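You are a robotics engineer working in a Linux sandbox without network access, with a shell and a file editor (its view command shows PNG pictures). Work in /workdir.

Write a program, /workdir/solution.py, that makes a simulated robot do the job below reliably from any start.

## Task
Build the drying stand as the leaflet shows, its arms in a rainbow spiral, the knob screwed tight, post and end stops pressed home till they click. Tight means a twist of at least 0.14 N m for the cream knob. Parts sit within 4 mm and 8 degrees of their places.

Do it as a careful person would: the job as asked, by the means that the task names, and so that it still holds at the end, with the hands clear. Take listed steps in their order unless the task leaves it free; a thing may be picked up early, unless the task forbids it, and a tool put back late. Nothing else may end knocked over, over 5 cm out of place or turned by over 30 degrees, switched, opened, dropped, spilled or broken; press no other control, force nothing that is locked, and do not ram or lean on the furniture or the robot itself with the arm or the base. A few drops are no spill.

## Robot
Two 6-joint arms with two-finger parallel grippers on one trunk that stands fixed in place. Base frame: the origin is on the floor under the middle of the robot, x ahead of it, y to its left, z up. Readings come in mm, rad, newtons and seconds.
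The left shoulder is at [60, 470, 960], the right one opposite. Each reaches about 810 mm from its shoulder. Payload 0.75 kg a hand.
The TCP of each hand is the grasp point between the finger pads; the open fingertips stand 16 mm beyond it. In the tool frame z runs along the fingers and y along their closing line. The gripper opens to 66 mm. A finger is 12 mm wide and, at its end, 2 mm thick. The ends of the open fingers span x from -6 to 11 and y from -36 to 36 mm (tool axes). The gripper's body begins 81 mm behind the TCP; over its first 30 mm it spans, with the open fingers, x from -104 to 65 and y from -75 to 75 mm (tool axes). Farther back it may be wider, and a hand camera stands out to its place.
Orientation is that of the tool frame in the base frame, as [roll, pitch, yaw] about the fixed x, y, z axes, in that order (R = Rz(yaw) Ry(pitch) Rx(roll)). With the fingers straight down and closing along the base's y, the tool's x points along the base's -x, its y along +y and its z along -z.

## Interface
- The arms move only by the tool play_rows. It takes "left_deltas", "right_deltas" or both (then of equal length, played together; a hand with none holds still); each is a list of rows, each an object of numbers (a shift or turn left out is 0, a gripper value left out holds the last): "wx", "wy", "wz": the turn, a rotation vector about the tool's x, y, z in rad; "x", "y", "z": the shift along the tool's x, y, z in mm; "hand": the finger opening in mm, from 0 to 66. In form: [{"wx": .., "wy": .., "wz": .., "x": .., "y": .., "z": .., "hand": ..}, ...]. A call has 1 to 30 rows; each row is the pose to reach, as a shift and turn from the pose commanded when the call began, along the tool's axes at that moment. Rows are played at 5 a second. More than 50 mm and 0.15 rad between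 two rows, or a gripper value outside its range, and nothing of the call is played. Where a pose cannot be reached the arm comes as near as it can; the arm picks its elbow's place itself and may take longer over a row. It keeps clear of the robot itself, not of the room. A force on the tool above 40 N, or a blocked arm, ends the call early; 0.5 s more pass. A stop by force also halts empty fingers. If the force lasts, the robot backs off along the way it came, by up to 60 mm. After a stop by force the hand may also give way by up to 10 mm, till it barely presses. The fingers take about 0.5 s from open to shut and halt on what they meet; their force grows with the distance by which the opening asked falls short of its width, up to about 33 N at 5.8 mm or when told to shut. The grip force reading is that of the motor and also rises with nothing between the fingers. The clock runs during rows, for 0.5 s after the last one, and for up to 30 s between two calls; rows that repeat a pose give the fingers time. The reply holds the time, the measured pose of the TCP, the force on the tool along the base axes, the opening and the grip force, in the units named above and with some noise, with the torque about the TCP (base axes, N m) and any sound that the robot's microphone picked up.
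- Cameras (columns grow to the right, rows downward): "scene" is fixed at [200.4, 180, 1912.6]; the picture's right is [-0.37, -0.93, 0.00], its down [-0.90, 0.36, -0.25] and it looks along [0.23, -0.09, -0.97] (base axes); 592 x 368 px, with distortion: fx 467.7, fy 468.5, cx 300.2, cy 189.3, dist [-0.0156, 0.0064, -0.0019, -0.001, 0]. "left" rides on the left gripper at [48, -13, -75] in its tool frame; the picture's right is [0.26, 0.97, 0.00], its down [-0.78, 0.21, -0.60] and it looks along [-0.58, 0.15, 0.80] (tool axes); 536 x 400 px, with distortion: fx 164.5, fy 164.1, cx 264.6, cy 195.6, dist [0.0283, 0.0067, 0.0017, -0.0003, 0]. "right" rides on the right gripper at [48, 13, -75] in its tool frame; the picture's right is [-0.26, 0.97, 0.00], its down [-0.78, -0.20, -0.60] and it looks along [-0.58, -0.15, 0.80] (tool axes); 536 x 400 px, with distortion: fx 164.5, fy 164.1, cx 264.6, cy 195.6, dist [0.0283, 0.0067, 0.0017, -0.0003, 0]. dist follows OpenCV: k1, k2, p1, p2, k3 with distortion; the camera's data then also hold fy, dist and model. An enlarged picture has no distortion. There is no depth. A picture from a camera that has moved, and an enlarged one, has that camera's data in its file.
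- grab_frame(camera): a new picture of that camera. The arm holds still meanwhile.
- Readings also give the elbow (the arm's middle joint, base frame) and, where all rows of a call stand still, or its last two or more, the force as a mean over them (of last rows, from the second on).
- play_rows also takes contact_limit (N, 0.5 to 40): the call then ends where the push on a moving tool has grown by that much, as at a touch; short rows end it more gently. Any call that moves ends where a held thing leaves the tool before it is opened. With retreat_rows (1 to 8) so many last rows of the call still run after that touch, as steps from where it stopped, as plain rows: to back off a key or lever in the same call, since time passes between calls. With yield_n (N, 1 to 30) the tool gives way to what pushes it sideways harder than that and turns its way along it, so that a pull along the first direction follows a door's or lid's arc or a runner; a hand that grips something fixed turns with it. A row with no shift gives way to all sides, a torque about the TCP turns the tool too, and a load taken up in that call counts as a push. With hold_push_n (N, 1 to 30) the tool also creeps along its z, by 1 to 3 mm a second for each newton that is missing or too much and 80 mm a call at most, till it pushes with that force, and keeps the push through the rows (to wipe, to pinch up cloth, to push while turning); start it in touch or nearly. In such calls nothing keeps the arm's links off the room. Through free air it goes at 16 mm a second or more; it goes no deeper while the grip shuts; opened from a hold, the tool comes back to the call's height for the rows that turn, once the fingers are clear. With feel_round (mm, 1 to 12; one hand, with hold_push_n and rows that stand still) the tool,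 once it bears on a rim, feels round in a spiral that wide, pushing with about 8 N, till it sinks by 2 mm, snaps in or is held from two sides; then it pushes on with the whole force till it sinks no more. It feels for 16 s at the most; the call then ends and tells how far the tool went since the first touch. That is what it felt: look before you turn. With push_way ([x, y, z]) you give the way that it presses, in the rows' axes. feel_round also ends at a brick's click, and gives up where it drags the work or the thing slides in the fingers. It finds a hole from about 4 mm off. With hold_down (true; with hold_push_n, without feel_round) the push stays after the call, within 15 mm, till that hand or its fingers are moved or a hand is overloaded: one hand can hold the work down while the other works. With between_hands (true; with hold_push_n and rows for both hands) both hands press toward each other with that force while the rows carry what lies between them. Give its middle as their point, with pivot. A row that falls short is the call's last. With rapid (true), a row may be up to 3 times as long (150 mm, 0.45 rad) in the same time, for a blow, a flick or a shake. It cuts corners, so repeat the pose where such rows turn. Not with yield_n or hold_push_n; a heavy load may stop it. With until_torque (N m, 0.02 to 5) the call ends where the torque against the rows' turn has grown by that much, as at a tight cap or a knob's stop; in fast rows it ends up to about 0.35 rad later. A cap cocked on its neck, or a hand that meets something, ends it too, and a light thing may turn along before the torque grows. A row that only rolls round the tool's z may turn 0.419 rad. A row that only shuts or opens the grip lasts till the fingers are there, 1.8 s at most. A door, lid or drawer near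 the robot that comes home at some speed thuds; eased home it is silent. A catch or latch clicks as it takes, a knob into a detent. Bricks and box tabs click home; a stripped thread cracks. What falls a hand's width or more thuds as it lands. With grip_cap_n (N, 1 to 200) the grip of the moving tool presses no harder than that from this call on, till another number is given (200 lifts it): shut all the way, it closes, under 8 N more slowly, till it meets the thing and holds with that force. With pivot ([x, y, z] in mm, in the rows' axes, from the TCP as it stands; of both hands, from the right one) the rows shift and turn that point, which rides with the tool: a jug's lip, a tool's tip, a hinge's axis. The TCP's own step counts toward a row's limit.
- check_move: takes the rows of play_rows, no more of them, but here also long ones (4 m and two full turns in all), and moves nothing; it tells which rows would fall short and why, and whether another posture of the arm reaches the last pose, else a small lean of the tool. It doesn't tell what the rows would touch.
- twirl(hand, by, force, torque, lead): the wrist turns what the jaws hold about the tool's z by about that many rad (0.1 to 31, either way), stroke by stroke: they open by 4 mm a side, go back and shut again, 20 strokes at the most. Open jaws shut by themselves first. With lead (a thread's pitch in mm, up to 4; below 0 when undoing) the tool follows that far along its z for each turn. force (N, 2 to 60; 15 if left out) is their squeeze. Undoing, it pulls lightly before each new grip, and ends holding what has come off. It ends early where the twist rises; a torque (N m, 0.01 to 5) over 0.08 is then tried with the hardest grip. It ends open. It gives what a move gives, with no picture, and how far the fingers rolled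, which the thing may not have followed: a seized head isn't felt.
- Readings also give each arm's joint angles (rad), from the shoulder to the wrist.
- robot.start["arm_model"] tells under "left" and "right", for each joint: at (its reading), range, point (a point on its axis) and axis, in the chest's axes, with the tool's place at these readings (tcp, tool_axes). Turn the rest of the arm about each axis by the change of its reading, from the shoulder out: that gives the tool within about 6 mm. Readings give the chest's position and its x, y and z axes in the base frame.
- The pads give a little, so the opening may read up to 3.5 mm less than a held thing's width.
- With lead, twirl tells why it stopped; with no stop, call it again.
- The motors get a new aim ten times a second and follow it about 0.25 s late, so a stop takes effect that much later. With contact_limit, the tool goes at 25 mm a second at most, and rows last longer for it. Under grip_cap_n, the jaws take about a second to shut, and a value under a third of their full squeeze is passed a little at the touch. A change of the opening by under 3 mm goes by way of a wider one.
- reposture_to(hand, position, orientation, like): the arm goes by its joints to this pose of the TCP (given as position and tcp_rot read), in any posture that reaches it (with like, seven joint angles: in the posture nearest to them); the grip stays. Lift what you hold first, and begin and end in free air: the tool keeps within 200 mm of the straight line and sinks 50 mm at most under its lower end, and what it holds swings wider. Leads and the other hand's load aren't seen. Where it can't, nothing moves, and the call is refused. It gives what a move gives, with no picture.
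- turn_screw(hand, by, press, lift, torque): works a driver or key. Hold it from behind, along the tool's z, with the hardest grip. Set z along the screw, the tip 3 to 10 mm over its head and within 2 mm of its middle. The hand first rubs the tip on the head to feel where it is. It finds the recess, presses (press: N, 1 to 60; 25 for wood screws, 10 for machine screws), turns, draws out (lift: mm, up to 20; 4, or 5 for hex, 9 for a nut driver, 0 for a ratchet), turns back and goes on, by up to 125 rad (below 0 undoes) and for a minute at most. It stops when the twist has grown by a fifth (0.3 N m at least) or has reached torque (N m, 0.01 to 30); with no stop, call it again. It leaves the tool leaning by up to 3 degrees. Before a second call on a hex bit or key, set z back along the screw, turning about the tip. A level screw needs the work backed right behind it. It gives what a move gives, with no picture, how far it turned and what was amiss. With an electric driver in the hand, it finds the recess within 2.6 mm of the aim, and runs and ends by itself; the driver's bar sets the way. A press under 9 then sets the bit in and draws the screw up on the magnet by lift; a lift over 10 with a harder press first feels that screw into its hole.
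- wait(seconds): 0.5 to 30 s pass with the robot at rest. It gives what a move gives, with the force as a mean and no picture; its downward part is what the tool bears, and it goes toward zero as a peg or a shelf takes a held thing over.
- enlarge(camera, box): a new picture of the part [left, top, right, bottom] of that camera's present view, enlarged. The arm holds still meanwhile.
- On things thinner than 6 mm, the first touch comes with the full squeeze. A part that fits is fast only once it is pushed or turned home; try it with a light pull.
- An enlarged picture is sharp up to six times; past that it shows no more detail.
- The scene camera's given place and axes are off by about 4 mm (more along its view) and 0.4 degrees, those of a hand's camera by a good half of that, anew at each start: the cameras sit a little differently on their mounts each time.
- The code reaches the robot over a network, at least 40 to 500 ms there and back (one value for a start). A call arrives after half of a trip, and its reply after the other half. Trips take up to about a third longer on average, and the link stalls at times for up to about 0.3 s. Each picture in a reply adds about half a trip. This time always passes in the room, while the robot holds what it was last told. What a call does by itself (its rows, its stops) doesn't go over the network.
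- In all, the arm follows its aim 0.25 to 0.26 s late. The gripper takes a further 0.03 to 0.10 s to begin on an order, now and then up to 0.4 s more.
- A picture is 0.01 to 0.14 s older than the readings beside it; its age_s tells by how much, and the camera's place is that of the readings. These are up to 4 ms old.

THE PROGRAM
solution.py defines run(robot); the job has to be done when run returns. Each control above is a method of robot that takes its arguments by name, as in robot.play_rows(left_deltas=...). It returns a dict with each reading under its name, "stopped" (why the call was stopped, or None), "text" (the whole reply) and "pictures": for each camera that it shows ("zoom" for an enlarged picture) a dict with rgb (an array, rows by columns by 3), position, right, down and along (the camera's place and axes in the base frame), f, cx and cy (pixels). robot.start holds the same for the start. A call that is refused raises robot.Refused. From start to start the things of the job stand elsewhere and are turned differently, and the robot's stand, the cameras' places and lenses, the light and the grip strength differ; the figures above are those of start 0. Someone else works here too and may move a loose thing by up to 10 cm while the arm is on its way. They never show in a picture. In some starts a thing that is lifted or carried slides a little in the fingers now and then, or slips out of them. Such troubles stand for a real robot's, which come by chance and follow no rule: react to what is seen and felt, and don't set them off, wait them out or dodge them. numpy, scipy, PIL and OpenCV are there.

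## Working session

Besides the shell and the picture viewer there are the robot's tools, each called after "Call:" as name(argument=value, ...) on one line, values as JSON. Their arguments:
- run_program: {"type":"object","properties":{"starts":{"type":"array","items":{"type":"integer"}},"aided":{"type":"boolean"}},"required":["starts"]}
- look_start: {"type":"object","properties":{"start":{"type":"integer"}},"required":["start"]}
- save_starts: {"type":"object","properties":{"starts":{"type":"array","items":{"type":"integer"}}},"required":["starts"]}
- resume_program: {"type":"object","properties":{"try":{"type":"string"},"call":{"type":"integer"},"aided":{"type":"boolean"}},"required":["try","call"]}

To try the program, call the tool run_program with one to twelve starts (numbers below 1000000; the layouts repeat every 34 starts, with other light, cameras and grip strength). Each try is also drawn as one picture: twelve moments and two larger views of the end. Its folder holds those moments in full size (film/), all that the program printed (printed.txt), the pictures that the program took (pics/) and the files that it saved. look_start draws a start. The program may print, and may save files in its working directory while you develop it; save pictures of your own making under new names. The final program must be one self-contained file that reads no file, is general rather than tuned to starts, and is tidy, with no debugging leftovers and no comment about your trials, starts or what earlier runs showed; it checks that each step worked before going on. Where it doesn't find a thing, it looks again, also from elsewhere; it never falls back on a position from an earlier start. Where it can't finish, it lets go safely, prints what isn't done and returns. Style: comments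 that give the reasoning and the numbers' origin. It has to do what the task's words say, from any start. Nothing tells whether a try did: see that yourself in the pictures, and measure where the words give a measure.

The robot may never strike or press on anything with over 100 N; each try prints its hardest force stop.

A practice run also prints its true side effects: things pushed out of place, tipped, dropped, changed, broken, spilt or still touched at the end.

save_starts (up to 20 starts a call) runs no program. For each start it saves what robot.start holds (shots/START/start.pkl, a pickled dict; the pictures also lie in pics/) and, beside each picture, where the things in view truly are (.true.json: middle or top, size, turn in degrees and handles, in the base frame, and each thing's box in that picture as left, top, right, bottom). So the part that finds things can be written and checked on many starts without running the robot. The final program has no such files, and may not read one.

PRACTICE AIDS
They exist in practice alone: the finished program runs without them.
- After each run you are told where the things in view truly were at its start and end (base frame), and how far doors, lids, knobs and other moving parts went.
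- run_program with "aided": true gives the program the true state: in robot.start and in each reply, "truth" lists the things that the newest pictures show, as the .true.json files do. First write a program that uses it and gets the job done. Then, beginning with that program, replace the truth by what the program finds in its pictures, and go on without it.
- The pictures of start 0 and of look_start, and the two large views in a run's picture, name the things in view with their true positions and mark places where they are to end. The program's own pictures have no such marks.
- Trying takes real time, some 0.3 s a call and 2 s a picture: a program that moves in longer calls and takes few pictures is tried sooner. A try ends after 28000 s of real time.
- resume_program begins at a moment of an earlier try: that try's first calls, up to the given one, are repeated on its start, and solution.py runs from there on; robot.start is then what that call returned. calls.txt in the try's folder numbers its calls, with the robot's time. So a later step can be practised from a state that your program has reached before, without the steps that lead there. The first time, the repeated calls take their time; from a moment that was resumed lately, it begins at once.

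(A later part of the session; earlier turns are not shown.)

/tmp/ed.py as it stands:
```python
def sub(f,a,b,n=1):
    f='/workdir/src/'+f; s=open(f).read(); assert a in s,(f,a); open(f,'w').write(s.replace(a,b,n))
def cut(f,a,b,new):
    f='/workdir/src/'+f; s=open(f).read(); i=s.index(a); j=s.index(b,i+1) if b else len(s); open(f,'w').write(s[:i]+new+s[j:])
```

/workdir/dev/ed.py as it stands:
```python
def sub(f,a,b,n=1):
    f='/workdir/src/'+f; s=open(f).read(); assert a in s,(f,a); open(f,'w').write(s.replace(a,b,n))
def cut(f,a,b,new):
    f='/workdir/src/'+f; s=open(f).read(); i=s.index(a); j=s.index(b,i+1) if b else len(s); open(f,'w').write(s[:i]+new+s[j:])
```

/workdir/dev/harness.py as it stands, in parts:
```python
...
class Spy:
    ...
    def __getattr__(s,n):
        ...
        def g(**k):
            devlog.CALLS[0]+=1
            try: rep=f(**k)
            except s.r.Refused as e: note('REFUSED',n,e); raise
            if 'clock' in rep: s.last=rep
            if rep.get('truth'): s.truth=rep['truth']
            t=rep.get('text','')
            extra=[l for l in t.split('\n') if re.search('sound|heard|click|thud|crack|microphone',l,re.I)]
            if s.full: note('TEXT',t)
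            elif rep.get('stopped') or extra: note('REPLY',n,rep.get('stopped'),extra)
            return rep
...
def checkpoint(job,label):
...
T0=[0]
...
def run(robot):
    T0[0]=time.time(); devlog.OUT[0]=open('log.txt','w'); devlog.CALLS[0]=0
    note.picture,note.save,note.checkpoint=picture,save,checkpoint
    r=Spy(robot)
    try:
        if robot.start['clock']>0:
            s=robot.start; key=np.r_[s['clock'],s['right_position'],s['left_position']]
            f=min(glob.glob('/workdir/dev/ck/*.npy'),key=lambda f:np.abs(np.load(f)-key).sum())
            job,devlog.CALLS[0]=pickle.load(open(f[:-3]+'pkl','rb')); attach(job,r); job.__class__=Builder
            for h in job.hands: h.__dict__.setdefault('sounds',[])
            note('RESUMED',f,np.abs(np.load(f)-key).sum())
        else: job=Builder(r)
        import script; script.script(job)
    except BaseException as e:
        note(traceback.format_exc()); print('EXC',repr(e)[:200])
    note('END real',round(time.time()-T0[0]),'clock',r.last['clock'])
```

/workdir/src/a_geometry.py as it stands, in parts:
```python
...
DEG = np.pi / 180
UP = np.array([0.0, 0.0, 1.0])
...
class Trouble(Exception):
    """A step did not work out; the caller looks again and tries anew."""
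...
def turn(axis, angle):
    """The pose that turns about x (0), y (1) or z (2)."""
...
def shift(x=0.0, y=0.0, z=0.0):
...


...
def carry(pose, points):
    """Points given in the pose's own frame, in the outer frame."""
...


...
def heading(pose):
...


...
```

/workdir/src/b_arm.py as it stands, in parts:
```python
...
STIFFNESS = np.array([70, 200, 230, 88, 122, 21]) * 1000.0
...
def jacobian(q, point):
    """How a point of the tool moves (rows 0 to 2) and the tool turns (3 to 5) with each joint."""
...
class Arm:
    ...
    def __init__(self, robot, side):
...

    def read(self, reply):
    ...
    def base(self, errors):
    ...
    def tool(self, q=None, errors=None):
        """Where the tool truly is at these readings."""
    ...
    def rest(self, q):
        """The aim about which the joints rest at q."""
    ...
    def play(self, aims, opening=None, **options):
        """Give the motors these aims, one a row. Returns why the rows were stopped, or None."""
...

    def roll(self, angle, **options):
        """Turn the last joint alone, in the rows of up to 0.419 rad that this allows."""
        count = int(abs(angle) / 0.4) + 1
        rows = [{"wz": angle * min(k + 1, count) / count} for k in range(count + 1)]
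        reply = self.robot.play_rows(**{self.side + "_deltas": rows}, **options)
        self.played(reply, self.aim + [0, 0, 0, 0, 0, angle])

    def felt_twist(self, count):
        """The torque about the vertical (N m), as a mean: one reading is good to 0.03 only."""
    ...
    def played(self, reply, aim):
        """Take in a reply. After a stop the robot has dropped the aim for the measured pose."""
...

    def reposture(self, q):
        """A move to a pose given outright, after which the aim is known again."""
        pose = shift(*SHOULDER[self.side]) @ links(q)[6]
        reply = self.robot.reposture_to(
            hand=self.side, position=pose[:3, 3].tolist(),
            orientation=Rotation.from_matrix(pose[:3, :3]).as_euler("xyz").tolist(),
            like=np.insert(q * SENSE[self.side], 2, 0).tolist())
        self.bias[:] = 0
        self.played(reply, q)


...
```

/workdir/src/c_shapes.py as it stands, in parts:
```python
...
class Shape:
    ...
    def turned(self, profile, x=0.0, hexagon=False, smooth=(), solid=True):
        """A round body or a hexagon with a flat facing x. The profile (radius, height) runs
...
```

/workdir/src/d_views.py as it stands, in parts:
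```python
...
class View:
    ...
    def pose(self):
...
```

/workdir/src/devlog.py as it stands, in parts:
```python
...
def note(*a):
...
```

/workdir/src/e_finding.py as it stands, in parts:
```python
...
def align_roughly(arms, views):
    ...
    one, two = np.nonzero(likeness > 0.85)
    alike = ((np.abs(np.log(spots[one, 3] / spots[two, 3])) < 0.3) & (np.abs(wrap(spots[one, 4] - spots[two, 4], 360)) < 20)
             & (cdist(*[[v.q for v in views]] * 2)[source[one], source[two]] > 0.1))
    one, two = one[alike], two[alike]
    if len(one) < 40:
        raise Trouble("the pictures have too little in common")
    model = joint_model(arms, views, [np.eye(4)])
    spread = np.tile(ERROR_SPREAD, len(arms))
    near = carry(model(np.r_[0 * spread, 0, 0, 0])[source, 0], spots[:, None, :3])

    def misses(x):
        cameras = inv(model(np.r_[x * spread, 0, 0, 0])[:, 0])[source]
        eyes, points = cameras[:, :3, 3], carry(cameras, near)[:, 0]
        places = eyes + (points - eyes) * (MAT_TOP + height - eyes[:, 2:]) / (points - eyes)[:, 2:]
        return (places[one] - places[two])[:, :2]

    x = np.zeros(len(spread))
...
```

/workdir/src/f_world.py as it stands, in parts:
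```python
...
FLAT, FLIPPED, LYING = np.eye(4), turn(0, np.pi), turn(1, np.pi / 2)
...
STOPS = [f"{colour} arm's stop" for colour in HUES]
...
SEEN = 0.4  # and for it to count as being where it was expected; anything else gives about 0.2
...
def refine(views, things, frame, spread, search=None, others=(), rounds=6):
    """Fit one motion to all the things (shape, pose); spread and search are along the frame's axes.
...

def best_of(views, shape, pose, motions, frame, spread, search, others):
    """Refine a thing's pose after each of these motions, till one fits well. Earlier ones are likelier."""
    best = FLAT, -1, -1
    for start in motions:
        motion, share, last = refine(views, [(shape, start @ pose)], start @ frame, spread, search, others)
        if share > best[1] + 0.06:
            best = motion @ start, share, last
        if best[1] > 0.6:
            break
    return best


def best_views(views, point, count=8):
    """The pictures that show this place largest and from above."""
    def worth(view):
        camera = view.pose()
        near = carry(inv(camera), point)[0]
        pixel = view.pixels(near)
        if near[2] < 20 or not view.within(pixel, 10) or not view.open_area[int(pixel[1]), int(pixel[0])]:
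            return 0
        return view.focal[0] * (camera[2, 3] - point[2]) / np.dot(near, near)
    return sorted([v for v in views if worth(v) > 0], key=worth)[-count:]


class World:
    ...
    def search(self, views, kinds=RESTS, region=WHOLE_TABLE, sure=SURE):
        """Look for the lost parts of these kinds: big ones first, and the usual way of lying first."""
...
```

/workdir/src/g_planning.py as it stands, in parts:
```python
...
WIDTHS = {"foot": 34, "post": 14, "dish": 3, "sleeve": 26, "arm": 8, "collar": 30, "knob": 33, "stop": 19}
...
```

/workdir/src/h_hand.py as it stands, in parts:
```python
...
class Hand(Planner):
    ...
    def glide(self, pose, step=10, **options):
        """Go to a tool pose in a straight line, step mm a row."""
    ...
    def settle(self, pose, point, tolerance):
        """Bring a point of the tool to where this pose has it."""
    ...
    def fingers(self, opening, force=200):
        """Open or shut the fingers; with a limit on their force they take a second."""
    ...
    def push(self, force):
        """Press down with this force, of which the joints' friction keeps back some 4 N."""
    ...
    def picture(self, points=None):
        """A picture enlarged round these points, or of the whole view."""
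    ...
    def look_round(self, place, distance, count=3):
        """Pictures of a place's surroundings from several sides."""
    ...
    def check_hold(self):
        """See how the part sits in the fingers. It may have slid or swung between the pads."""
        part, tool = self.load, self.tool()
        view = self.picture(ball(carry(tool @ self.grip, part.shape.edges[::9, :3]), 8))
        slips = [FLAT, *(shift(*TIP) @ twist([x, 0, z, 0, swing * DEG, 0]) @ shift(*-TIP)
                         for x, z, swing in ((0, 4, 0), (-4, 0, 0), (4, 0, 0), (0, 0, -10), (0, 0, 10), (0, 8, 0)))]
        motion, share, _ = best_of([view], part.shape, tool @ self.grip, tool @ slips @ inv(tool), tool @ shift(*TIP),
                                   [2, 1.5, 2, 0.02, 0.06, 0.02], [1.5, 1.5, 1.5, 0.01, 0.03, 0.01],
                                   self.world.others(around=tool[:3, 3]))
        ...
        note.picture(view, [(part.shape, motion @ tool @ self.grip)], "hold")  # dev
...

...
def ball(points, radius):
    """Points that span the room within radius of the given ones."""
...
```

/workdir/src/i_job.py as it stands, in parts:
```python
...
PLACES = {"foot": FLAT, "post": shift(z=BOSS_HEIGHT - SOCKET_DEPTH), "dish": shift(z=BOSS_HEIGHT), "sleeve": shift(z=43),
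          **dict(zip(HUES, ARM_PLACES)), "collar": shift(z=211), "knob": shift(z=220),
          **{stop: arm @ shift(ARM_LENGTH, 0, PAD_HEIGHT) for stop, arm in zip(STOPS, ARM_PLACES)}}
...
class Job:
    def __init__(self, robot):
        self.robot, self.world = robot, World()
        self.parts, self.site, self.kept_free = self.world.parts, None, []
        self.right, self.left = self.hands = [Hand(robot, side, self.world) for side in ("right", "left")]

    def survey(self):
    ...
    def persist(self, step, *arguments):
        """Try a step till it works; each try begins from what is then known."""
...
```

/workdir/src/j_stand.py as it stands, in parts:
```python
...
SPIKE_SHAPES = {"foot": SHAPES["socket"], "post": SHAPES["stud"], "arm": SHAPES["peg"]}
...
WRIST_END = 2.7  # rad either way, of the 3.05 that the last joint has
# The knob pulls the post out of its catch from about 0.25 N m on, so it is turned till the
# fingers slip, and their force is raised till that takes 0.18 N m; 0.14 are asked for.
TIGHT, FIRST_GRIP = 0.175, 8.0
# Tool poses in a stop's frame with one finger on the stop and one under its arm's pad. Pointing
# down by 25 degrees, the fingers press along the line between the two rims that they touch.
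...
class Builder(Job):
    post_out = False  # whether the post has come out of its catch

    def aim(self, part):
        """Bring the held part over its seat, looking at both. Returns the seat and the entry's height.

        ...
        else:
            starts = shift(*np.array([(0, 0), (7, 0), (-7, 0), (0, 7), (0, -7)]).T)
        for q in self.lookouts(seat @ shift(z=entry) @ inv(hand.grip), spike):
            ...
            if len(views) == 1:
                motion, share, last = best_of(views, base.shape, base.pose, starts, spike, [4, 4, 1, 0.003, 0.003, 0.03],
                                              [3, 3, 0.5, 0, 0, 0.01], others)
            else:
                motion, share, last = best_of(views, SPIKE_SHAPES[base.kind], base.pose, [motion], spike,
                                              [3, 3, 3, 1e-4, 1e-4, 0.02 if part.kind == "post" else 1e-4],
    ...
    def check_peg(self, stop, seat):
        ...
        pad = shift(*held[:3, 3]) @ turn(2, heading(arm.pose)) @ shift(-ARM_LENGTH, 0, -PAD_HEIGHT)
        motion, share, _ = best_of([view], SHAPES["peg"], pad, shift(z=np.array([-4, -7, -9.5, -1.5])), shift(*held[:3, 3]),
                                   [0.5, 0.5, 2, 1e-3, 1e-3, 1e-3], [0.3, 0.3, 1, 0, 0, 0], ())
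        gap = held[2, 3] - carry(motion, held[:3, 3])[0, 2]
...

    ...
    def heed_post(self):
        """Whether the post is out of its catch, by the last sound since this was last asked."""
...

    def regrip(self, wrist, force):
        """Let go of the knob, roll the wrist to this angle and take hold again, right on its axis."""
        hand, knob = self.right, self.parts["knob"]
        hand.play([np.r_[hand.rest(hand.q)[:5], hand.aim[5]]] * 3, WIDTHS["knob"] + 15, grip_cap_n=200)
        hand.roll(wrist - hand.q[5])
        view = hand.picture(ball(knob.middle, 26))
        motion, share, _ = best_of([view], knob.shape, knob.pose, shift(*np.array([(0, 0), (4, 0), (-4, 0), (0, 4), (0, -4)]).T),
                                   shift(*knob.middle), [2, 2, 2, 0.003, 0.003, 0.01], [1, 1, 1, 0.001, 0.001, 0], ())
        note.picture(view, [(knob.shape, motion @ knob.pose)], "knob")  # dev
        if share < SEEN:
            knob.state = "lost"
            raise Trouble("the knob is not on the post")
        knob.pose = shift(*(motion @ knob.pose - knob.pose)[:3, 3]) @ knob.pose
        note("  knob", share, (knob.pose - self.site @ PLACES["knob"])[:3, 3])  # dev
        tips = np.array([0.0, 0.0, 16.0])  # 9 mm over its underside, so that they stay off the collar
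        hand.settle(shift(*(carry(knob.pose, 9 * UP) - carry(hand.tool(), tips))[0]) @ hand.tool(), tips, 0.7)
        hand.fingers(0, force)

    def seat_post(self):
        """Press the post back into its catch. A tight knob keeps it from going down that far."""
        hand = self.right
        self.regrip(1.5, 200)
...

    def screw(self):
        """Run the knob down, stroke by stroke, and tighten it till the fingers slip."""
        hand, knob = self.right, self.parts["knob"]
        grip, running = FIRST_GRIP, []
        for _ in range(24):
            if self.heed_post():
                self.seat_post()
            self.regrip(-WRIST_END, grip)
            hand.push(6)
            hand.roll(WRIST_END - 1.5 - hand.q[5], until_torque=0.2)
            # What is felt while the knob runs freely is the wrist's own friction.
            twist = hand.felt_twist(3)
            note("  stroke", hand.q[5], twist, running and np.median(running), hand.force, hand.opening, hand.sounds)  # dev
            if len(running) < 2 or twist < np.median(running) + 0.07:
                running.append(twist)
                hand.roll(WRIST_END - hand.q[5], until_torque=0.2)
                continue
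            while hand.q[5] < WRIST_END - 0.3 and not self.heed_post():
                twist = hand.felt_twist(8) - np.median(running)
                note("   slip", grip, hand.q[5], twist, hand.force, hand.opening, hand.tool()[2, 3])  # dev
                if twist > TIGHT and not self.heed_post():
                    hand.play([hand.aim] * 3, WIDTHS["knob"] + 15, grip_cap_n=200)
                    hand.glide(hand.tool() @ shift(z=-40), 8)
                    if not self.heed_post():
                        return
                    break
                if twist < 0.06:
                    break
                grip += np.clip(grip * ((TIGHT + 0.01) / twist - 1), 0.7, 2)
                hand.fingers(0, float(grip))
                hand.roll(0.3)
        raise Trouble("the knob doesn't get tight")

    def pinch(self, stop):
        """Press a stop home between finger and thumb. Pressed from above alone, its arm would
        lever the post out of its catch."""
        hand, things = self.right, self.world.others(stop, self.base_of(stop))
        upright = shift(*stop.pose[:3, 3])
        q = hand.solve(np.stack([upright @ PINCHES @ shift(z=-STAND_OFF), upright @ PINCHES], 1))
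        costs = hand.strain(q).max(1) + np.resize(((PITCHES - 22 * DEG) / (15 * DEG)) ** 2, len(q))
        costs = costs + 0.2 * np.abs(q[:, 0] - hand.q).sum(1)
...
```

View /tmp/a.png

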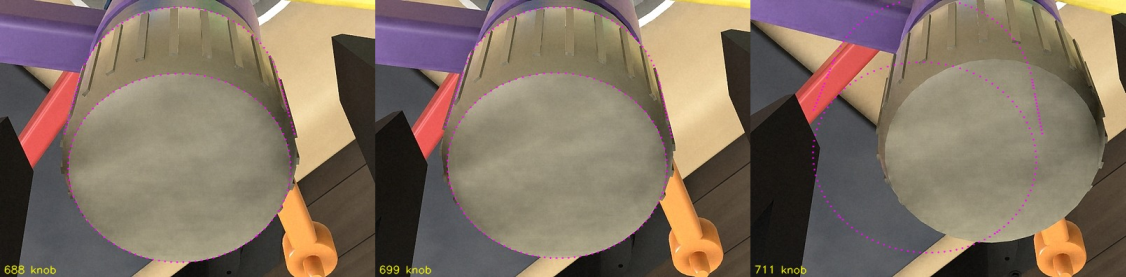

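```bash
cd /workdir; cat > /tmp/e.py <<'EOF'
from ed import *
sub('b_arm.py','''        self.played(reply, self.aim + [0, 0, 0, 0, 0, angle])''','''        return self.played(reply, self.aim + [0, 0, 0, 0, 0, angle])''')
cut('f_world.py','def best_of(','def best_views(','''def best_of(views, things, motions, frame, spread, search, others=()):
    """Refine the things' pose after each of these motions, till one fits well. Earlier ones are likelier."""
    best = FLAT, -1, -1
    for start in motions:
        motion, share, last = refine(views, [(shape, start @ pose) for shape, pose in things], start @ frame,
                                     spread, search, others)
        if share > best[1] + 0.06:
            best = motion @ start, share, last
        if best[1] > 0.6:
            break
    return best


def spiral(step, rings):
    """Level shifts on a grid, the smallest first."""
    steps = sorted(itertools.product(range(-rings, rings + 1), repeat=2), key=np.linalg.norm)
    return shift(*np.transpose(steps) * step)


''')
sub('h_hand.py','best_of([view], part.shape, tool @ self.grip,','best_of([view], [(part.shape, tool @ self.grip)],')
sub('j_stand.py','best_of(views, base.shape, base.pose,','best_of(views, [(base.shape, base.pose)],')
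sub('j_stand.py','best_of(views, SPIKE_SHAPES[base.kind], base.pose,','best_of(views, [(SPIKE_SHAPES[base.kind], base.pose)],')
sub('j_stand.py','best_of([view], SHAPES["peg"], pad,','best_of([view], [(SHAPES["peg"], pad)],')
sub('j_stand.py','0, 0, 0], ())','0, 0, 0])')
sub('j_stand.py','shift(*np.array([(0, 0), (7, 0), (-7, 0), (0, 7), (0, -7)]).T)','spiral(7, 1)')
sub('j_stand.py','TIGHT, FIRST_GRIP = 0.175, 8.0','TIGHT, FIRST_GRIP = 0.19, 9.0')
sub('j_stand.py','takes 0.18 N m','takes 0.19 N m')
cut('j_stand.py','    def regrip(','    def seat_post(','''    def regrip(self, wrist, force):
        """Let go of the knob, roll the wrist to this angle and take hold again, right on its axis."""
        hand, knob = self.right, self.parts["knob"]
        hand.play([np.r_[hand.rest(hand.q)[:5], hand.aim[5]]] * 3, WIDTHS["knob"] + 19, grip_cap_n=200)
        hand.roll(wrist - 0.15 - hand.q[5])
        hand.roll(0.15)
        self.frictions += [hand.felt_twist(2)]
        view = hand.picture(ball(knob.middle, 30))
        motion, share, _ = best_of([view], [(knob.shape, knob.pose)], spiral(5, 3), shift(*knob.middle),
                                   [2, 2, 2, 0.003, 0.003, 0.01], [1.5, 1.5, 1, 0.001, 0.001, 0])
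        note.picture(view, [(knob.shape, motion @ knob.pose)], "knob")  # dev
        if share < SEEN:
            knob.state = "lost"
            raise Trouble("the knob is not on the post")
        knob.pose = shift(*(motion @ knob.pose - knob.pose)[:3, 3]) @ knob.pose
        note("  knob", share, (knob.pose - self.site @ PLACES["knob"])[:3, 3], self.frictions[-1])  # dev
        tips = np.array([0.0, 0.0, 16.0])  # 9 mm over its underside, so that they stay off the collar
        hand.settle(shift(*(carry(knob.pose, 9 * UP) - carry(hand.tool(), tips))[0]) @ hand.tool(), tips, 0.7)
        hand.fingers(0, force)

''')
cut('j_stand.py','    def screw(','    def pinch(','''    def screw(self):
        """Run the knob down, stroke by stroke, and tighten it till the fingers slip. They may slip
        only briefly: rubbing round a fast knob, they rock the stand and walk it over the table."""
        hand, grip = self.right, FIRST_GRIP
        for _ in range(20):
            if self.heed_post():
                self.seat_post()
            self.regrip(-WRIST_END, grip)
            twist = 0
            while hand.q[5] < WRIST_END - 0.2 and not self.heed_post():
                if twist > TIGHT:
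                    hand.fingers(WIDTHS["knob"] + 19)
                    if self.heed_post():
                        break
                    return hand.glide(hand.tool() @ shift(z=-40), 8)
                if twist > 0.08:
                    grip = min(grip + np.clip(grip * (1.05 * TIGHT / twist - 1), 0.7, 2), 33)
                    hand.fingers(0, float(grip))
                else:
                    hand.push(6)
                    if not hand.roll(WRIST_END - hand.q[5], until_torque=0.08):
                        note("  stroke", hand.moment[2], hand.force, hand.opening, hand.sounds)  # dev
                        break
                    hand.push(6)
                hand.roll(0.15)
                twist = hand.felt_twist(8) - np.mean(self.frictions)
                note("   slip", grip, hand.q[5], twist, hand.force, hand.opening, hand.tool()[:3, 3])  # dev
        raise Trouble("the knob doesn't get tight")

    def find_stand(self):
        """See where the stand is now, and how it is turned."""
        hand, foot = self.right, self.parts["foot"]
        fitted = [p for p in self.parts.values() if p.state == "fitted"]
        top = np.r_[self.site[:2, 3], max(p.pose[2, 3] for p in fitted) - 40 * (len(fitted) > 4)]
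        views = hand.look_round(top, 230, 2)
        foot.state = "lost"
        self.world.search(views, ["foot"], [top[:2] - 200, top[:2] + 200], 0.45)
        foot.state = "fitted"
        keyed = [(p.shape, p.pose) for p in fitted if p.kind == "arm"] or [(fitted[-1].shape, fitted[-1].pose)]
        turns = turn(2, np.array(sorted(range(-28, 29, 4), key=abs)) * DEG)
        motion, share, _ = best_of(views, keyed, shift(*foot.pose[:2, 3]) @ turns @ shift(*-self.site[:2, 3]), self.site,
                                   [3, 3, 0.01, 1e-4, 1e-4, 0.05], [2, 2, 0, 0, 0, 0.02])
        foot.pose = self.site
        note("stand", share, (motion @ self.site - self.site)[:3, 3], heading(motion) / DEG)  # dev
        for view in views: note.picture(view, [(s, motion @ p) for s, p in keyed], "stand")  # dev
        if share < SEEN - 0.05:
            raise Trouble("the stand is not to be seen")
        for part in fitted:
            part.pose = motion @ part.pose
        self.site = foot.pose

''')
sub('j_stand.py','''    post_out = False  # whether the post has come out of its catch
''','''    def __init__(self, robot):
        super().__init__(robot)
        self.post_out = False  # whether the post has come out of its catch
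        self.frictions = []  # the torques with which the wrist rolls in free air
''')
EOF
PYTHONPATH=/tmp python3 /tmp/e.py
sed -i "s/            for h in job.hands: h.__dict__.setdefault('sounds',\[\])/            for h in job.hands: h.__dict__.setdefault('sounds',[])\n            job.__dict__.setdefault('post_out',False); job.__dict__.setdefault('frictions',[])/" dev/harness.py
cat > dev/script.py <<'EOF'
from kn import *
def script(job):
    P=job.parts; hand=job.right; part=P['knob']
    part.pose, part.state, hand.load = hand.tool() @ hand.grip, "fitted", None
    hand.fingers(0, FIRST_GRIP); hand.push(6); hand.roll(min(2.0, WRIST_END - hand.q[5]))
    job.screw()
    note.checkpoint(job,'screwed')
    job.find_stand()
    for s in STOPS[:2]:
        job.persist(job.mount,P[s])
    note.checkpoint(job,'two on')
    for s in STOPS[:2]:
        job.pinch(P[s])
EOF
cd dev; PYTHONPATH=$PYTHONPATH:/workdir/src python3 -c "import script"
```

```text
(no output)
```

Call:
resume_program(try="029_start0", call=614)

```text
start 0: the program ran to its end; ended at 1738 s after 679 calls; force stops 0; side effects: stand knob is still touched; picture: runs/053_start0/film.png
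truly, at the start (base frame, mm): cream stand foot middle [545.0, 40.0, 756.0], turned -90.0 degrees; white drip dish middle [549.0, 419.0, 745.0], turned 91.0 degrees; white sleeve middle [566.0, 222.0, 766.0], turned -96.0 degrees; red stand arm middle [445.0, -230.0, 747.0], turned -90.0 degrees; orange stand arm middle [371.0, 400.0, 747.0], turned 90.0 degrees; yellow stand arm middle [510.0, -230.0, 747.0], turned -90.0 degrees; green stand arm middle [458.0, 178.0, 747.0], turned -179.0 degrees; blue stand arm middle [374.0, -164.0, 747.0], turned -86.0 degrees; purple stand arm middle [445.0, 310.0, 747.0], turned 90.0 degrees; steel collar middle [581.0, -85.0, 740.0], turned -52.0 degrees; steel post middle [380.0, 33.0, 755.0], turned 176.0 degrees; white end stop middle [585.0, -160.0, 746.0], turned -90.0 degrees; white end stop middle [585.0, -210.0, 746.0], turned -90.0 degrees; white end stop middle [585.0, -260.0, 746.0], turned -90.0 degrees; white end stop middle [645.0, -160.0, 746.0], turned -90.0 degrees; white end stop middle [645.0, -210.0, 746.0], turned -90.0 degrees
truly, at the end (base frame, mm): cream stand foot middle [468.0, -509.0, 750.0], turned -81.0 degrees; white drip dish middle [468.0, -510.0, 779.0], turned 14.0 degrees; white sleeve middle [469.0, -510.0, 803.0], turned 70.0 degrees; red stand arm middle [455.0, -456.0, 844.0], turned 105.0 degrees; orange stand arm middle [415.0, -495.0, 862.0], turned 165.0 degrees; yellow stand arm middle [429.0, -549.0, 879.0], turned -135.0 degrees; green stand arm middle [482.0, -563.0, 897.0], turned -76.0 degrees; blue stand arm middle [521.0, -525.0, 915.0], turned -16.0 degrees; purple stand arm middle [508.0, -472.0, 933.0], turned 44.0 degrees; steel collar middle [468.0, -509.0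, 945.0], turned -116.0 degrees; white end stop middle [585.0, -160.0, 746.0], turned -90.0 degrees; white end stop middle [585.0, -210.0, 746.0], turned -90.0 degrees; white end stop middle [585.0, -260.0, 746.0], turned -90.0 degrees; white end stop middle [645.0, -160.0, 746.0], turned -90.0 degrees; white end stop middle [645.0, -210.0, 746.0], turned -90.0 degrees; white end stop middle [603.0, -297.0, 746.0], turned 123.0 degrees
EXC Trouble("the knob doesn't get tight")
```

```bash
cd /workdir; ./kl 053 | grep -v -E "enter|lookout" | cut -c1-120
```

```text
 614 RESUMED /workdir/dev/ck/029_start0_614.npy 0.40
 622   knob 0.79 [-1.5 0.5 6.9 0.08
 631   stroke 0.15 [0.2 0.3 4.8 31.00 [
 636   knob 0.86 [-1.6 0.3 5.8 0.04
 641   stroke 0.05 [0.6 -1.3 -0.1 31.00 [
 646   knob 0.79 [-1.7 0.3 4.6 0.08
 654   stroke 0.11 [0.8 0.6 2.5 31.30 [
 659   knob 0.85 [-1.7 0.4 3.7 0.08
 664   stroke 0.09 [1.3 -1.5 3.3 31.70 [
 669   knob 0.79 [-1.9 0.3 2.5 0.09
 679   stroke 0.07 [0.7 -1.0 1.0 31.30 [
 684   knob 0.85 [-2.1 -0.1 1.6 0.06
 693   stroke 0.08 [1.0 0.2 5.1 31.00 [
 698   knob 0.83 [-1.8 0.0 0.7 0.08
 703   stroke 0.11 [3.0 -0.1 1.7 31.00 [
 708   knob 0.86 [-2.0 -0.2 -0.6 0.10
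 713 REPLY play_rows stopped in row 15 (right hand): the torque grew by the amount asked; the commanded pose is now the 
 722    slip 9.00 2.20 0.07 [-2.4 0.3 0.2 31.70 [466.3 -512.3 972.4
 724 REPLY play_rows None ['heard: pop'
 724   stroke 0.23 [-3.4 0.4 -0.2 31.00 ['pop'
 729   knob 0.81 [-1.6 -1.6 -1.8 0.03
 735 REPLY play_rows None ['heard: snap'
 736    reseat [-0.8 0.2 8.0 ['snap'
 741   knob 0.84 [-2.3 -0.7 -1.4 0.06
 748 REPLY play_rows stopped in row 2 (right hand): the torque grew by the amount asked; the commanded pose is now the m
 757    slip 9.00 -2.50 0.11 [-0.1 0.1 -1.4 31.30 [467.1 -510.5 973.8
 766    slip 11.00 -2.35 0.08 [-0.8 -0.5 -1.2 31.70 [467.5 -510.7 973.9
 775    slip 13.00 -2.19 0.07 [0.3 -0.6 -0.0 31.00 [467.5 -510.7 973.8
 777 REPLY play_rows stopped in row 2 (right hand): the torque grew by the amount asked; the commanded pose is now the m
 778 REPLY play_rows None ['heard: snap'
 786    slip 13.00 -1.93 0.03 [1.6 -0.1 1.6 31.00 [467.8 -510.7 973.8
 788 REPLY play_rows stopped in row 2 (right hand): the torque grew by the amount asked; the commanded pose is now the m
 797    slip 13.00 -1.71 -0.00 [-1.5 0.1 -1.2 31.00 [468.0 -510.9 973.9
 802   knob 0.76 [-1.7 -1.4 -1.8 0.04
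 807 REPLY play_rows None ['heard: snap'
 808    reseat [-1.3 0.1 8.9 ['snap'
 813   knob 0.80 [-2.4 -1.0 -1.8 0.07
 823 REPLY play_rows stopped in row 2 (right hand): the torque grew by the amount asked; the commanded pose is now the m
 824 REPLY play_rows None ['heard: snap'
 825 REPLY play_rows None ['heard: pop'
 832    slip 13.00 -2.51 0.01 [0.7 -0.3 -1.4 31.00 [467.1 -511.0 975.7
 837   knob 0.75 [-2.1 -1.3 -1.7 0.06
 843 REPLY play_rows None ['heard: snap'
 844    reseat [1.8 -0.3 10.0 ['snap'
 849   knob 0.78 [-2.5 -0.9 -1.7 0.04
 856 REPLY play_rows stopped in row 2 (right hand): the torque grew by the amount asked; the commanded pose is now the m
 857 REPLY play_rows None ['heard: snap'
 858 REPLY play_rows None ['heard: pop'
 865    slip 13.00 -2.53 -0.01 [-1.4 -0.2 -1.7 31.00 [466.2 -510.0 973.6
 870   knob 0.77 [-1.3 -1.5 -1.8 0.04
 878 REPLY play_rows None ['heard: snap'
 879    reseat [1.5 0.1 8.9 ['snap'
 884   knob 0.80 [-2.6 -1.0 -1.7 0.05
 893 REPLY play_rows stopped in row 2 (right hand): the torque grew by the amount asked; the commanded pose is now the m
 894 REPLY play_rows None ['heard: snap'
 895 REPLY play_rows None ['heard: pop'
 902    slip 13.00 -2.51 -0.00 [-1.9 0.1 0.1 31.00 [468.2 -510.9 975.1
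 907   knob 0.74 [-1.3 -1.5 -1.8 0.05
 912 REPLY play_rows None ['heard: snap'
 913    reseat [1.3 0.1 7.6 ['snap'
 918   knob 0.76 [-2.4 -0.8 -1.5 0.06
 924 REPLY play_rows stopped in row 3 (right hand): the torque grew by the amount asked; the commanded pose is now the m
 926 REPLY play_rows None ['heard: snap'
 933    slip 13.00 -2.38 0.10 [1.6 -0.0 -0.3 31.30 [465.6 -508.8 972.6
 942    slip 15.00 -2.24 0.12 [-0.9 0.3 -2.1 31.30 [465.4 -507.8 972.7
 951    slip 17.00 -2.08 0.13 [0.6 0.7 -0.9 31.00 [465.7 -506.8 972.8
 953 REPLY play_rows None ['heard: pop'
 960    slip 19.00 -1.94 0.19 [-1.5 0.7 -3.2 30.60 [465.8 -506.5 973.0
 965   knob 0.81 [-1.7 -1.9 -1.9 0.03
 973 REPLY play_rows None ['heard: snap'
 974    reseat [-4.1 0.2 9.1 ['snap'
 979   knob 0.84 [-2.2 -0.7 -1.6 0.09
 989 REPLY play_rows stopped in row 2 (right hand): the torque grew by the amount asked; the commanded pose is now the m
 990 REPLY play_rows None ['heard: snap'
 991 REPLY play_rows None ['heard: pop'
 998    slip 19.00 -2.49 -0.00 [-1.2 0.1 -1.6 30.60 [466.4 -510.1 975.9
1003   knob 0.78 [-1.5 -1.8 -1.6 0.07
1011 REPLY play_rows None ['heard: snap'
1012    reseat [0.2 1.0 10.1 ['snap'
1017   knob 0.84 [-2.2 -0.7 -1.7 0.06
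1027 REPLY play_rows stopped in row 2 (right hand): the torque grew by the amount asked; the commanded pose is now the m
1029 REPLY play_rows None ['heard: pop'
1030 REPLY wait None ['heard: snap'
1036    slip 19.00 -2.42 0.02 [-0.3 0.6 0.1 31.00 [465.6 -508.7 972.5
1038 REPLY play_rows stopped in row 2 (right hand): the torque grew by the amount asked; the commanded pose is now the m
1039 REPLY play_rows None ['heard: snap'
1047    slip 19.00 -2.13 0.15 [1.0 -0.1 0.1 31.00 [466.1 -507.9 972.4
1049 REPLY play_rows None ['heard: pop'
1056    slip 21.00 -1.98 0.02 [-0.4 0.2 0.2 31.00 [466.2 -508.0 972.3
1061   knob 0.82 [-2.0 -2.0 -1.7 0.04
1068 REPLY play_rows None ['heard: snap'
1069    reseat [2.2 -0.7 10.1 ['snap'
1074   knob 0.85 [-2.3 -0.8 -1.6 0.04
1081 REPLY play_rows stopped in row 2 (right hand): the torque grew by the amount asked; the commanded pose is now the m
1082 REPLY play_rows None ['heard: snap'
1083 REPLY play_rows None ['heard: pop'
1090    slip 21.00 -2.49 -0.01 [-1.0 0.1 -1.1 30.60 [466.6 -510.4 973.6
1095   knob 0.81 [-1.8 -1.6 -1.8 0.05
1103 REPLY play_rows None ['heard: snap'
1104    reseat [1.8 0.7 8.2 ['snap'
1109   knob 0.82 [-2.1 -1.1 -1.6 0.06
1118 REPLY play_rows stopped in row 2 (right hand): the torque grew by the amount asked; the commanded pose is now the m
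1120 REPLY play_rows None ['heard: pop'
1127    slip 21.00 -2.43 -0.00 [-0.8 0.2 0.1 30.60 [466.9 -511.1 972.8
1132   knob 0.80 [-1.7 -1.8 -1.7 0.09
1137 REPLY play_rows None ['heard: snap'
1138    reseat [-1.9 0.6 6.7 ['snap'
1143   knob 0.84 [-2.1 -0.8 -1.5 0.08
1149 REPLY play_rows stopped in row 2 (right hand): the torque grew by the amount asked; the commanded pose is now the m
1151 REPLY play_rows None ['heard: pop'
1152 REPLY wait None ['heard: snap'
1158    slip 21.00 -2.42 -0.00 [-0.5 0.5 -0.6 30.60 [464.6 -508.1 973.4
1160 REPLY play_rows stopped in row 2 (right hand): the torque grew by the amount asked; the commanded pose is now the m
1161 REPLY play_rows None ['heard: snap'
1169    slip 21.00 -2.19 0.09 [1.4 -0.7 -0.2 31.00 [466.1 -508.8 973.8
1171 REPLY play_rows None ['heard: pop'
1178    slip 23.00 -2.03 -0.03 [0.0 -0.0 -1.2 30.60 [465.4 -508.1 973.9
1183   knob 0.83 [-1.6 -1.5 -1.8 0.04
1191 REPLY play_rows None ['heard: snap'
1192    reseat [-1.9 0.5 9.3 ['snap'
1197   knob 0.82 [-2.1 -0.9 -1.4 0.08
1207 REPLY play_rows stopped in row 3 (right hand): the torque grew by the amount asked; the commanded pose is now the m
1208 REPLY play_rows None ['heard: snap'
1209 REPLY play_rows None ['heard: pop'
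1210 REPLY wait None ['heard: snap'
1216    slip 23.00 -2.35 -0.00 [1.8 -0.5 1.1 30.60 [466.9 -510.2 978.9
1218 REPLY play_rows stopped in row 2 (right hand): the torque grew by the amount asked; the commanded pose is now the m
1219 REPLY play_rows None ['heard: snap'
1220 REPLY play_rows None ['heard: pop'
1227    slip 23.00 -2.08 0.01 [-0.4 -0.2 0.1 30.60 [467.2 -511.4 979.0
1232   knob 0.80 [-1.9 -1.6 -1.7 0.03
1240 REPLY play_rows None ['heard: snap'
1241    reseat [-3.4 -0.9 9.6 ['snap'
1246   knob 0.84 [-2.3 -0.8 -1.6 0.06
1253 REPLY play_rows stopped in row 3 (right hand): the torque grew by the amount asked; the commanded pose is now the m
1255 REPLY play_rows None ['heard: pop'
1256 REPLY wait None ['heard: snap'
1262    slip 23.00 -2.40 -0.00 [0.9 0.2 -0.1 30.60 [465.8 -509.4 972.3
1264 REPLY play_rows stopped in row 2 (right hand): the torque grew by the amount asked; the commanded pose is now the m
1266 REPLY play_rows None ['heard: snap'
1273    slip 23.00 -2.12 0.14 [0.7 -0.3 -0.1 31.00 [466.3 -508.7 972.8
1282    slip 25.00 -1.97 0.01 [-1.0 0.5 -1.1 31.00 [466.7 -508.6 972.6
1284 REPLY play_rows stopped in row 2 (right hand): the torque grew by the amount asked; the commanded pose is now the m
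1285 REPLY play_rows None ['heard: snap'
1286 REPLY play_rows None ['heard: pop'
1293    slip 25.00 -1.72 -0.01 [1.8 0.1 0.4 30.60 [466.2 -507.6 972.5
1293 Traceback (most recent call last):
  File "/workdir/dev/harness.py", line 52, in run
    import script; script.script(job)
                   ~~~~~~~~~~~~~^^^^^
  File "/workdir/dev/script.py", line 6, in script
    job.screw()
    ~~~~~~~~~^^
  File "/workdir/src/j_stand.py", line 249, in screw
    raise Trouble("the knob doesn't get tight")
a_geometry.Trouble: the knob doesn't get tight

1293 END real 2034 clock 1737.60
```

```bash
cd /workdir; cat > /tmp/e.py <<'EOF'
from ed import *
cut('b_arm.py','    def roll(','    def reposture(','''    def roll(self, angle, step=0.4, **options):
        """Turn the last joint alone; such rows may be up to 0.419 rad long."""
        count = int(abs(angle) / step) + 1
        rows = [{"wz": angle * min(k + 1, count) / count} for k in range(count + 1)]
        reply = self.robot.play_rows(**{self.side + "_deltas": rows}, **options)
        return self.played(reply, self.aim + [0, 0, 0, 0, 0, angle])

    def played(self, reply, aim):
        """Take in a reply. Where the rows were cut short, the motors' torque tells what their aim is now."""
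        self.read(reply)
        cut = bool(reply["stopped"]) or np.abs(self.q - aim)[:3].max() > 0.3
        torques = np.r_[self.force, 1000 * self.moment] @ jacobian(self.q, np.zeros(3))
        note("      sync", cut, (self.rest(self.q) - torques / STIFFNESS - aim) * 1000)  # dev
        self.aim = self.rest(self.q) - torques / STIFFNESS if cut else aim.copy()
        return cut

''')
cut('j_stand.py','        hand.roll(wrist - 0.15','        view = hand.picture(ball(knob','        hand.roll(wrist - hand.q[5])\n')
sub('j_stand.py',', self.frictions[-1])',')')
sub('j_stand.py','''        self.frictions = []  # the torques with which the wrist rolls in free air
''','')
cut('j_stand.py','# The knob pulls','# Tool poses in a stop','''# A twist of 0.14 N m is asked for, and from about 0.25 on the knob pulls the post out of its catch.
# The fingers slip round the knob at 0.02 N m for each newton of their force.
TIGHT, LIGHT_GRIP = 0.17, 8
''')
sub('j_stand.py','FIRST_GRIP','LIGHT_GRIP',9)
cut('j_stand.py','    def screw(','    def find_stand(','''    def screw(self):
        """Run the knob down with a light grip, stroke by stroke, and then tighten it slowly. The
        fingers may slip only briefly: rubbing round a fast knob, they walk the stand over the table."""
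        hand, knob, grip, height = self.right, self.parts["knob"], 12, np.inf
        for _ in range(16):
            if self.heed_post():
                self.seat_post()
            self.regrip(-WRIST_END, LIGHT_GRIP)
            if knob.pose[2, 3] < self.site[2, 3] + 220.0: note.checkpoint(self, "near")  # dev
            stalled, height = knob.pose[2, 3] > height - 0.4, knob.pose[2, 3]  # a stroke brings 1.07 mm
            hand.push(6)
            while hand.q[5] < WRIST_END - 0.8 and not self.heed_post():
                if not stalled and not hand.roll(WRIST_END - hand.q[5], until_torque=0.08):
                    note("  stroke", hand.moment[2], hand.force, hand.opening, hand.sounds)  # dev
                if hand.q[5] > WRIST_END - 0.3 or self.heed_post():
                    break
                note("  stall", hand.q[5], hand.moment[2], hand.force)  # dev
                hand.aim[5] += 0  # dev
                hand.fingers(0, grip)
                hand.push(7)
                note("  ready", hand.q[5], hand.moment[2], hand.force)  # dev
                tight = hand.roll(0.55, 0.02, until_torque=TIGHT)
                note("  slow", tight, hand.q[5], hand.moment[2], hand.force, hand.tool()[:3, 3])  # dev
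                if tight and not self.heed_post():
                    hand.fingers(WIDTHS["knob"] + 19)
                    if not self.heed_post():
                        return hand.glide(hand.tool() @ shift(z=-40), 8)
                elif not tight:
                    grip, stalled = min(grip + 3, 33), False
                    hand.fingers(0, LIGHT_GRIP)
        raise Trouble("the knob doesn't get tight")

''')
sub('j_stand.py','                hand.aim[5] += 0  # dev\n','')
s=open('/workdir/dev/harness.py').read()
s=s.replace("            devlog.CALLS[0]+=1\n","            devlog.CALLS[0]+=1\n            if time.time()-T0[0]>LIMIT[0]: raise KeyboardInterrupt('dev time limit')\n").replace("T0=[0]\n","T0=[0]; LIMIT=[3000]\n").replace("; job.__dict__.setdefault('frictions',[])","")
s=s.replace("note('REPLY',n,rep.get('stopped'),extra)","note('REPLY',(rep.get('stopped') or '').split(';')[0],*extra)")
open('/workdir/dev/harness.py','w').write(s)
EOF
PYTHONPATH=/tmp python3 /tmp/e.py
sed -i 's/settle|  move /settle|  move |  sync /' kl
cat > dev/script.py <<'EOF'
from kn import *
def script(job):
    LIMIT[0]=800
    P=job.parts; hand=job.right; part=P['knob']
    part.pose, part.state, hand.load = hand.tool() @ hand.grip, "fitted", None
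    hand.fingers(0, LIGHT_GRIP); hand.push(6); hand.roll(min(2.0, WRIST_END - hand.q[5]))
    job.screw()
    note.checkpoint(job,'screwed')
    # how tight is it?  undo slowly with a hard grip
    hand.glide(hand.tool() @ shift(z=40), 8)
    job.regrip(1.5,20); hand.push(12)
    for k in range(8):
        hand.roll(-0.04); note('undo',hand.q[5],hand.moment[2],hand.force)
EOF
cd dev; PYTHONPATH=$PYTHONPATH:/workdir/src python3 -c "import script"
```

```text
(no output)
```

Call:
resume_program(try="029_start0", call=614)

```text
start 0: the program ran to its end; ended at 1089 s after 94 calls; force stops 0; side effects: stand knob is still touched; picture: runs/054_start0/film.png
truly, at the start (base frame, mm): cream stand foot middle [545.0, 40.0, 756.0], turned -90.0 degrees; white drip dish middle [549.0, 419.0, 745.0], turned 91.0 degrees; white sleeve middle [566.0, 222.0, 766.0], turned -96.0 degrees; red stand arm middle [445.0, -230.0, 747.0], turned -90.0 degrees; orange stand arm middle [371.0, 400.0, 747.0], turned 90.0 degrees; yellow stand arm middle [510.0, -230.0, 747.0], turned -90.0 degrees; green stand arm middle [458.0, 178.0, 747.0], turned -179.0 degrees; blue stand arm middle [374.0, -164.0, 747.0], turned -86.0 degrees; purple stand arm middle [445.0, 310.0, 747.0], turned 90.0 degrees; steel collar middle [581.0, -85.0, 740.0], turned -52.0 degrees; steel post middle [380.0, 33.0, 755.0], turned 176.0 degrees; white end stop middle [585.0, -160.0, 746.0], turned -90.0 degrees; white end stop middle [585.0, -210.0, 746.0], turned -90.0 degrees; white end stop middle [585.0, -260.0, 746.0], turned -90.0 degrees; white end stop middle [645.0, -160.0, 746.0], turned -90.0 degrees; white end stop middle [645.0, -210.0, 746.0], turned -90.0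 degrees
truly, at the end (base frame, mm): cream stand foot middle [469.0, -509.0, 750.0], turned -81.0 degrees; white drip dish middle [469.0, -509.0, 779.0], turned 14.0 degrees; white sleeve middle [469.0, -508.0, 803.0], turned 69.0 degrees; red stand arm middle [460.0, -454.0, 844.0], turned 99.0 degrees; orange stand arm middle [418.0, -489.0, 862.0], turned 159.0 degrees; yellow stand arm middle [426.0, -544.0, 879.0], turned -141.0 degrees; green stand arm middle [478.0, -563.0, 897.0], turned -81.0 degrees; blue stand arm middle [520.0, -529.0, 915.0], turned -21.0 degrees; purple stand arm middle [512.0, -474.0, 933.0], turned 39.0 degrees; steel collar middle [468.0, -508.0, 945.0], turned -115.0 degrees; white end stop middle [585.0, -160.0, 746.0], turned -90.0 degrees; white end stop middle [585.0, -210.0, 746.0], turned -90.0 degrees; white end stop middle [585.0, -260.0, 746.0], turned -90.0 degrees; white end stop middle [645.0, -160.0, 746.0], turned -90.0 degrees; white end stop middle [645.0, -210.0, 746.0], turned -90.0 degrees; white end stop middle [603.0, -297.0, 746.0], turned 123.0 degrees
```

```bash
cd /workdir; ./kl 054 | cut -c1-100 | tail -n +14 | head -60; grep sync runs/054*/log.txt | awk 'NR%12==0' | head -8
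```

```text
 663   knob 0.78 [-1.9 -0.1 0.3
 669   stroke 0.09 [0.3 0.1 3.2 31.00 [
 672   knob 0.86 [-1.9 0.4 -0.6
 679 CHECKPOINT near clock 1051.50 real 228
 681 REPLY stopped in row 13 (right hand): the torque grew by the amount asked
 681   stall 1.96 -0.19 [-1.1 -0.6 -0.1
 683   ready 1.95 -0.04 [1.3 1.3 7.2
 684 REPLY stopped in row 4 (right hand): the torque grew by the amount asked
 684   slow True 1.99 -0.23 [0.0 -0.5 -0.6 [466.8 -513.2 971.4
 687 CHECKPOINT screwed clock 1066.40 real 277
 691   knob 0.82 [-1.5 -1.2 -1.8
 701 undo 1.47 -0.18 [1.2 1.0 13.2
 702 undo 1.44 -0.18 [1.2 1.2 14.1
 703 undo 1.40 -0.17 [-1.9 0.6 11.6
 704 undo 1.35 -0.16 [2.2 1.6 14.7
 705 undo 1.31 -0.11 [-1.0 0.4 12.0
 706 undo 1.27 -0.10 [-0.9 1.5 11.9
 707 undo 1.23 -0.13 [-2.6 1.1 12.6
 708 undo 1.19 -0.09 [1.0 2.3 13.3
 708 END real 325 clock 1089.20
 627       sync False [-2.8 -0.1 7.2 0.2 3.8 -2.5]
 641       sync False [0.9 1.3 -3.0 0.5 -0.5 0.4]
 655       sync False [1.0 -0.9 -0.9 -2.3 0.2 1.4]
 669       sync False [-4.5 0.6 -5.2 -0.3 2.6 2.4]
 683       sync False [-8.2 0.9 1.4 -2.8 1.9 -1.7]
 697       sync False [-7.2 11.0 1.5 -2.0 9.4 -1.9]
```

```bash
cd /workdir; for r in 033 034 035 036 037 038 039 040 041 042 043 044 045 046 047 048 049; do echo "$r $(head -1 runs/${r}_*/log.txt | sed 's/.*ck.//') | $(wc -l < runs/${r}_*/log.txt) lines | $(grep -c pop runs/${r}_*/log.txt) pop $(grep -c snap runs/${r}_*/log.txt) snap | $(tail -1 runs/${r}_*/log.txt) | $(stat -c %w runs/${r}_*/log.txt | cut -c12-19)"; done
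```

```text
033 032_start0_680.npy 0.20 | 19 lines | 1 pop 0 snap |  697 END real 57 clock 1053.20 | 03:54:55
034 031_start0_660.npy 0.40 | 95 lines | 1 pop 0 snap |  740 END real 348 clock 1073.60 | 03:58:17
035 032_start0_680.npy 0.20 | 26 lines | 1 pop 0 snap |  730 END real 203 clock 1090.60 | 04:10:18
036 025_start0_172.npy 0.70 | 92 lines | 2 pop 3 snap |  281 END real 101 clock 362.10 | 04:21:18
037 036_start0_210.npy 0.20 | 135 lines | 1 pop 0 snap |  349 END real 260 clock 493.30 | 04:25:58
038 036_start0_217.npy 0.20 | 55 lines | 1 pop 1 snap |  287 END real 82 clock 371.00 | 04:32:31
039 032_start0_680.npy 0.20 | 28 lines | 2 pop 0 snap |  713 END real 129 clock 1069.30 | 04:35:52
040 039_start0_692.npy 0.30 | 25 lines | 0 pop 2 snap |  716 END real 115 clock 1074.40 | 04:43:15
041 025_start0_66.npy 847.40 | 14 lines | 0 pop 0 snap |   67 END real 1 clock 24.20 | 04:49:14
042 040_start0_716.npy 0.20 | 29 lines | 1 pop 1 snap |  742 END real 139 clock 1100.50 | 04:51:45
043 037_start0_326.npy 0.30 | 30 lines | 0 pop 0 snap |  356 END real 34 clock 503.50 | 05:01:24
044 040_start0_716.npy 0.20 | 104 lines | 1 pop 1 snap |  818 END real 672 clock 1169.40 | 05:04:35
045 040_start0_716.npy 0.20 | 50 lines | 2 pop 2 snap |  759 END real 226 clock 1119.50 | 05:20:46
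046 037_start0_323.npy 0.60 | 35 lines | 0 pop 0 snap |  356 END real 49 clock 499.30 | 05:33:34
047 045_start0_733.npy 21.30 | 22 lines | 1 pop 0 snap |  759 END real 118 clock 1142.10 | 05:40:58
048 047_start0_759.npy 0.20 | 7 lines | 0 pop 0 snap |  766 END real 34 clock 1168.50 | 05:47:29
049 047_start0_759.npy 0.20 | 28 lines | 0 pop 0 snap |  787 END real 142 clock 1170.10 | 05:50:23
```

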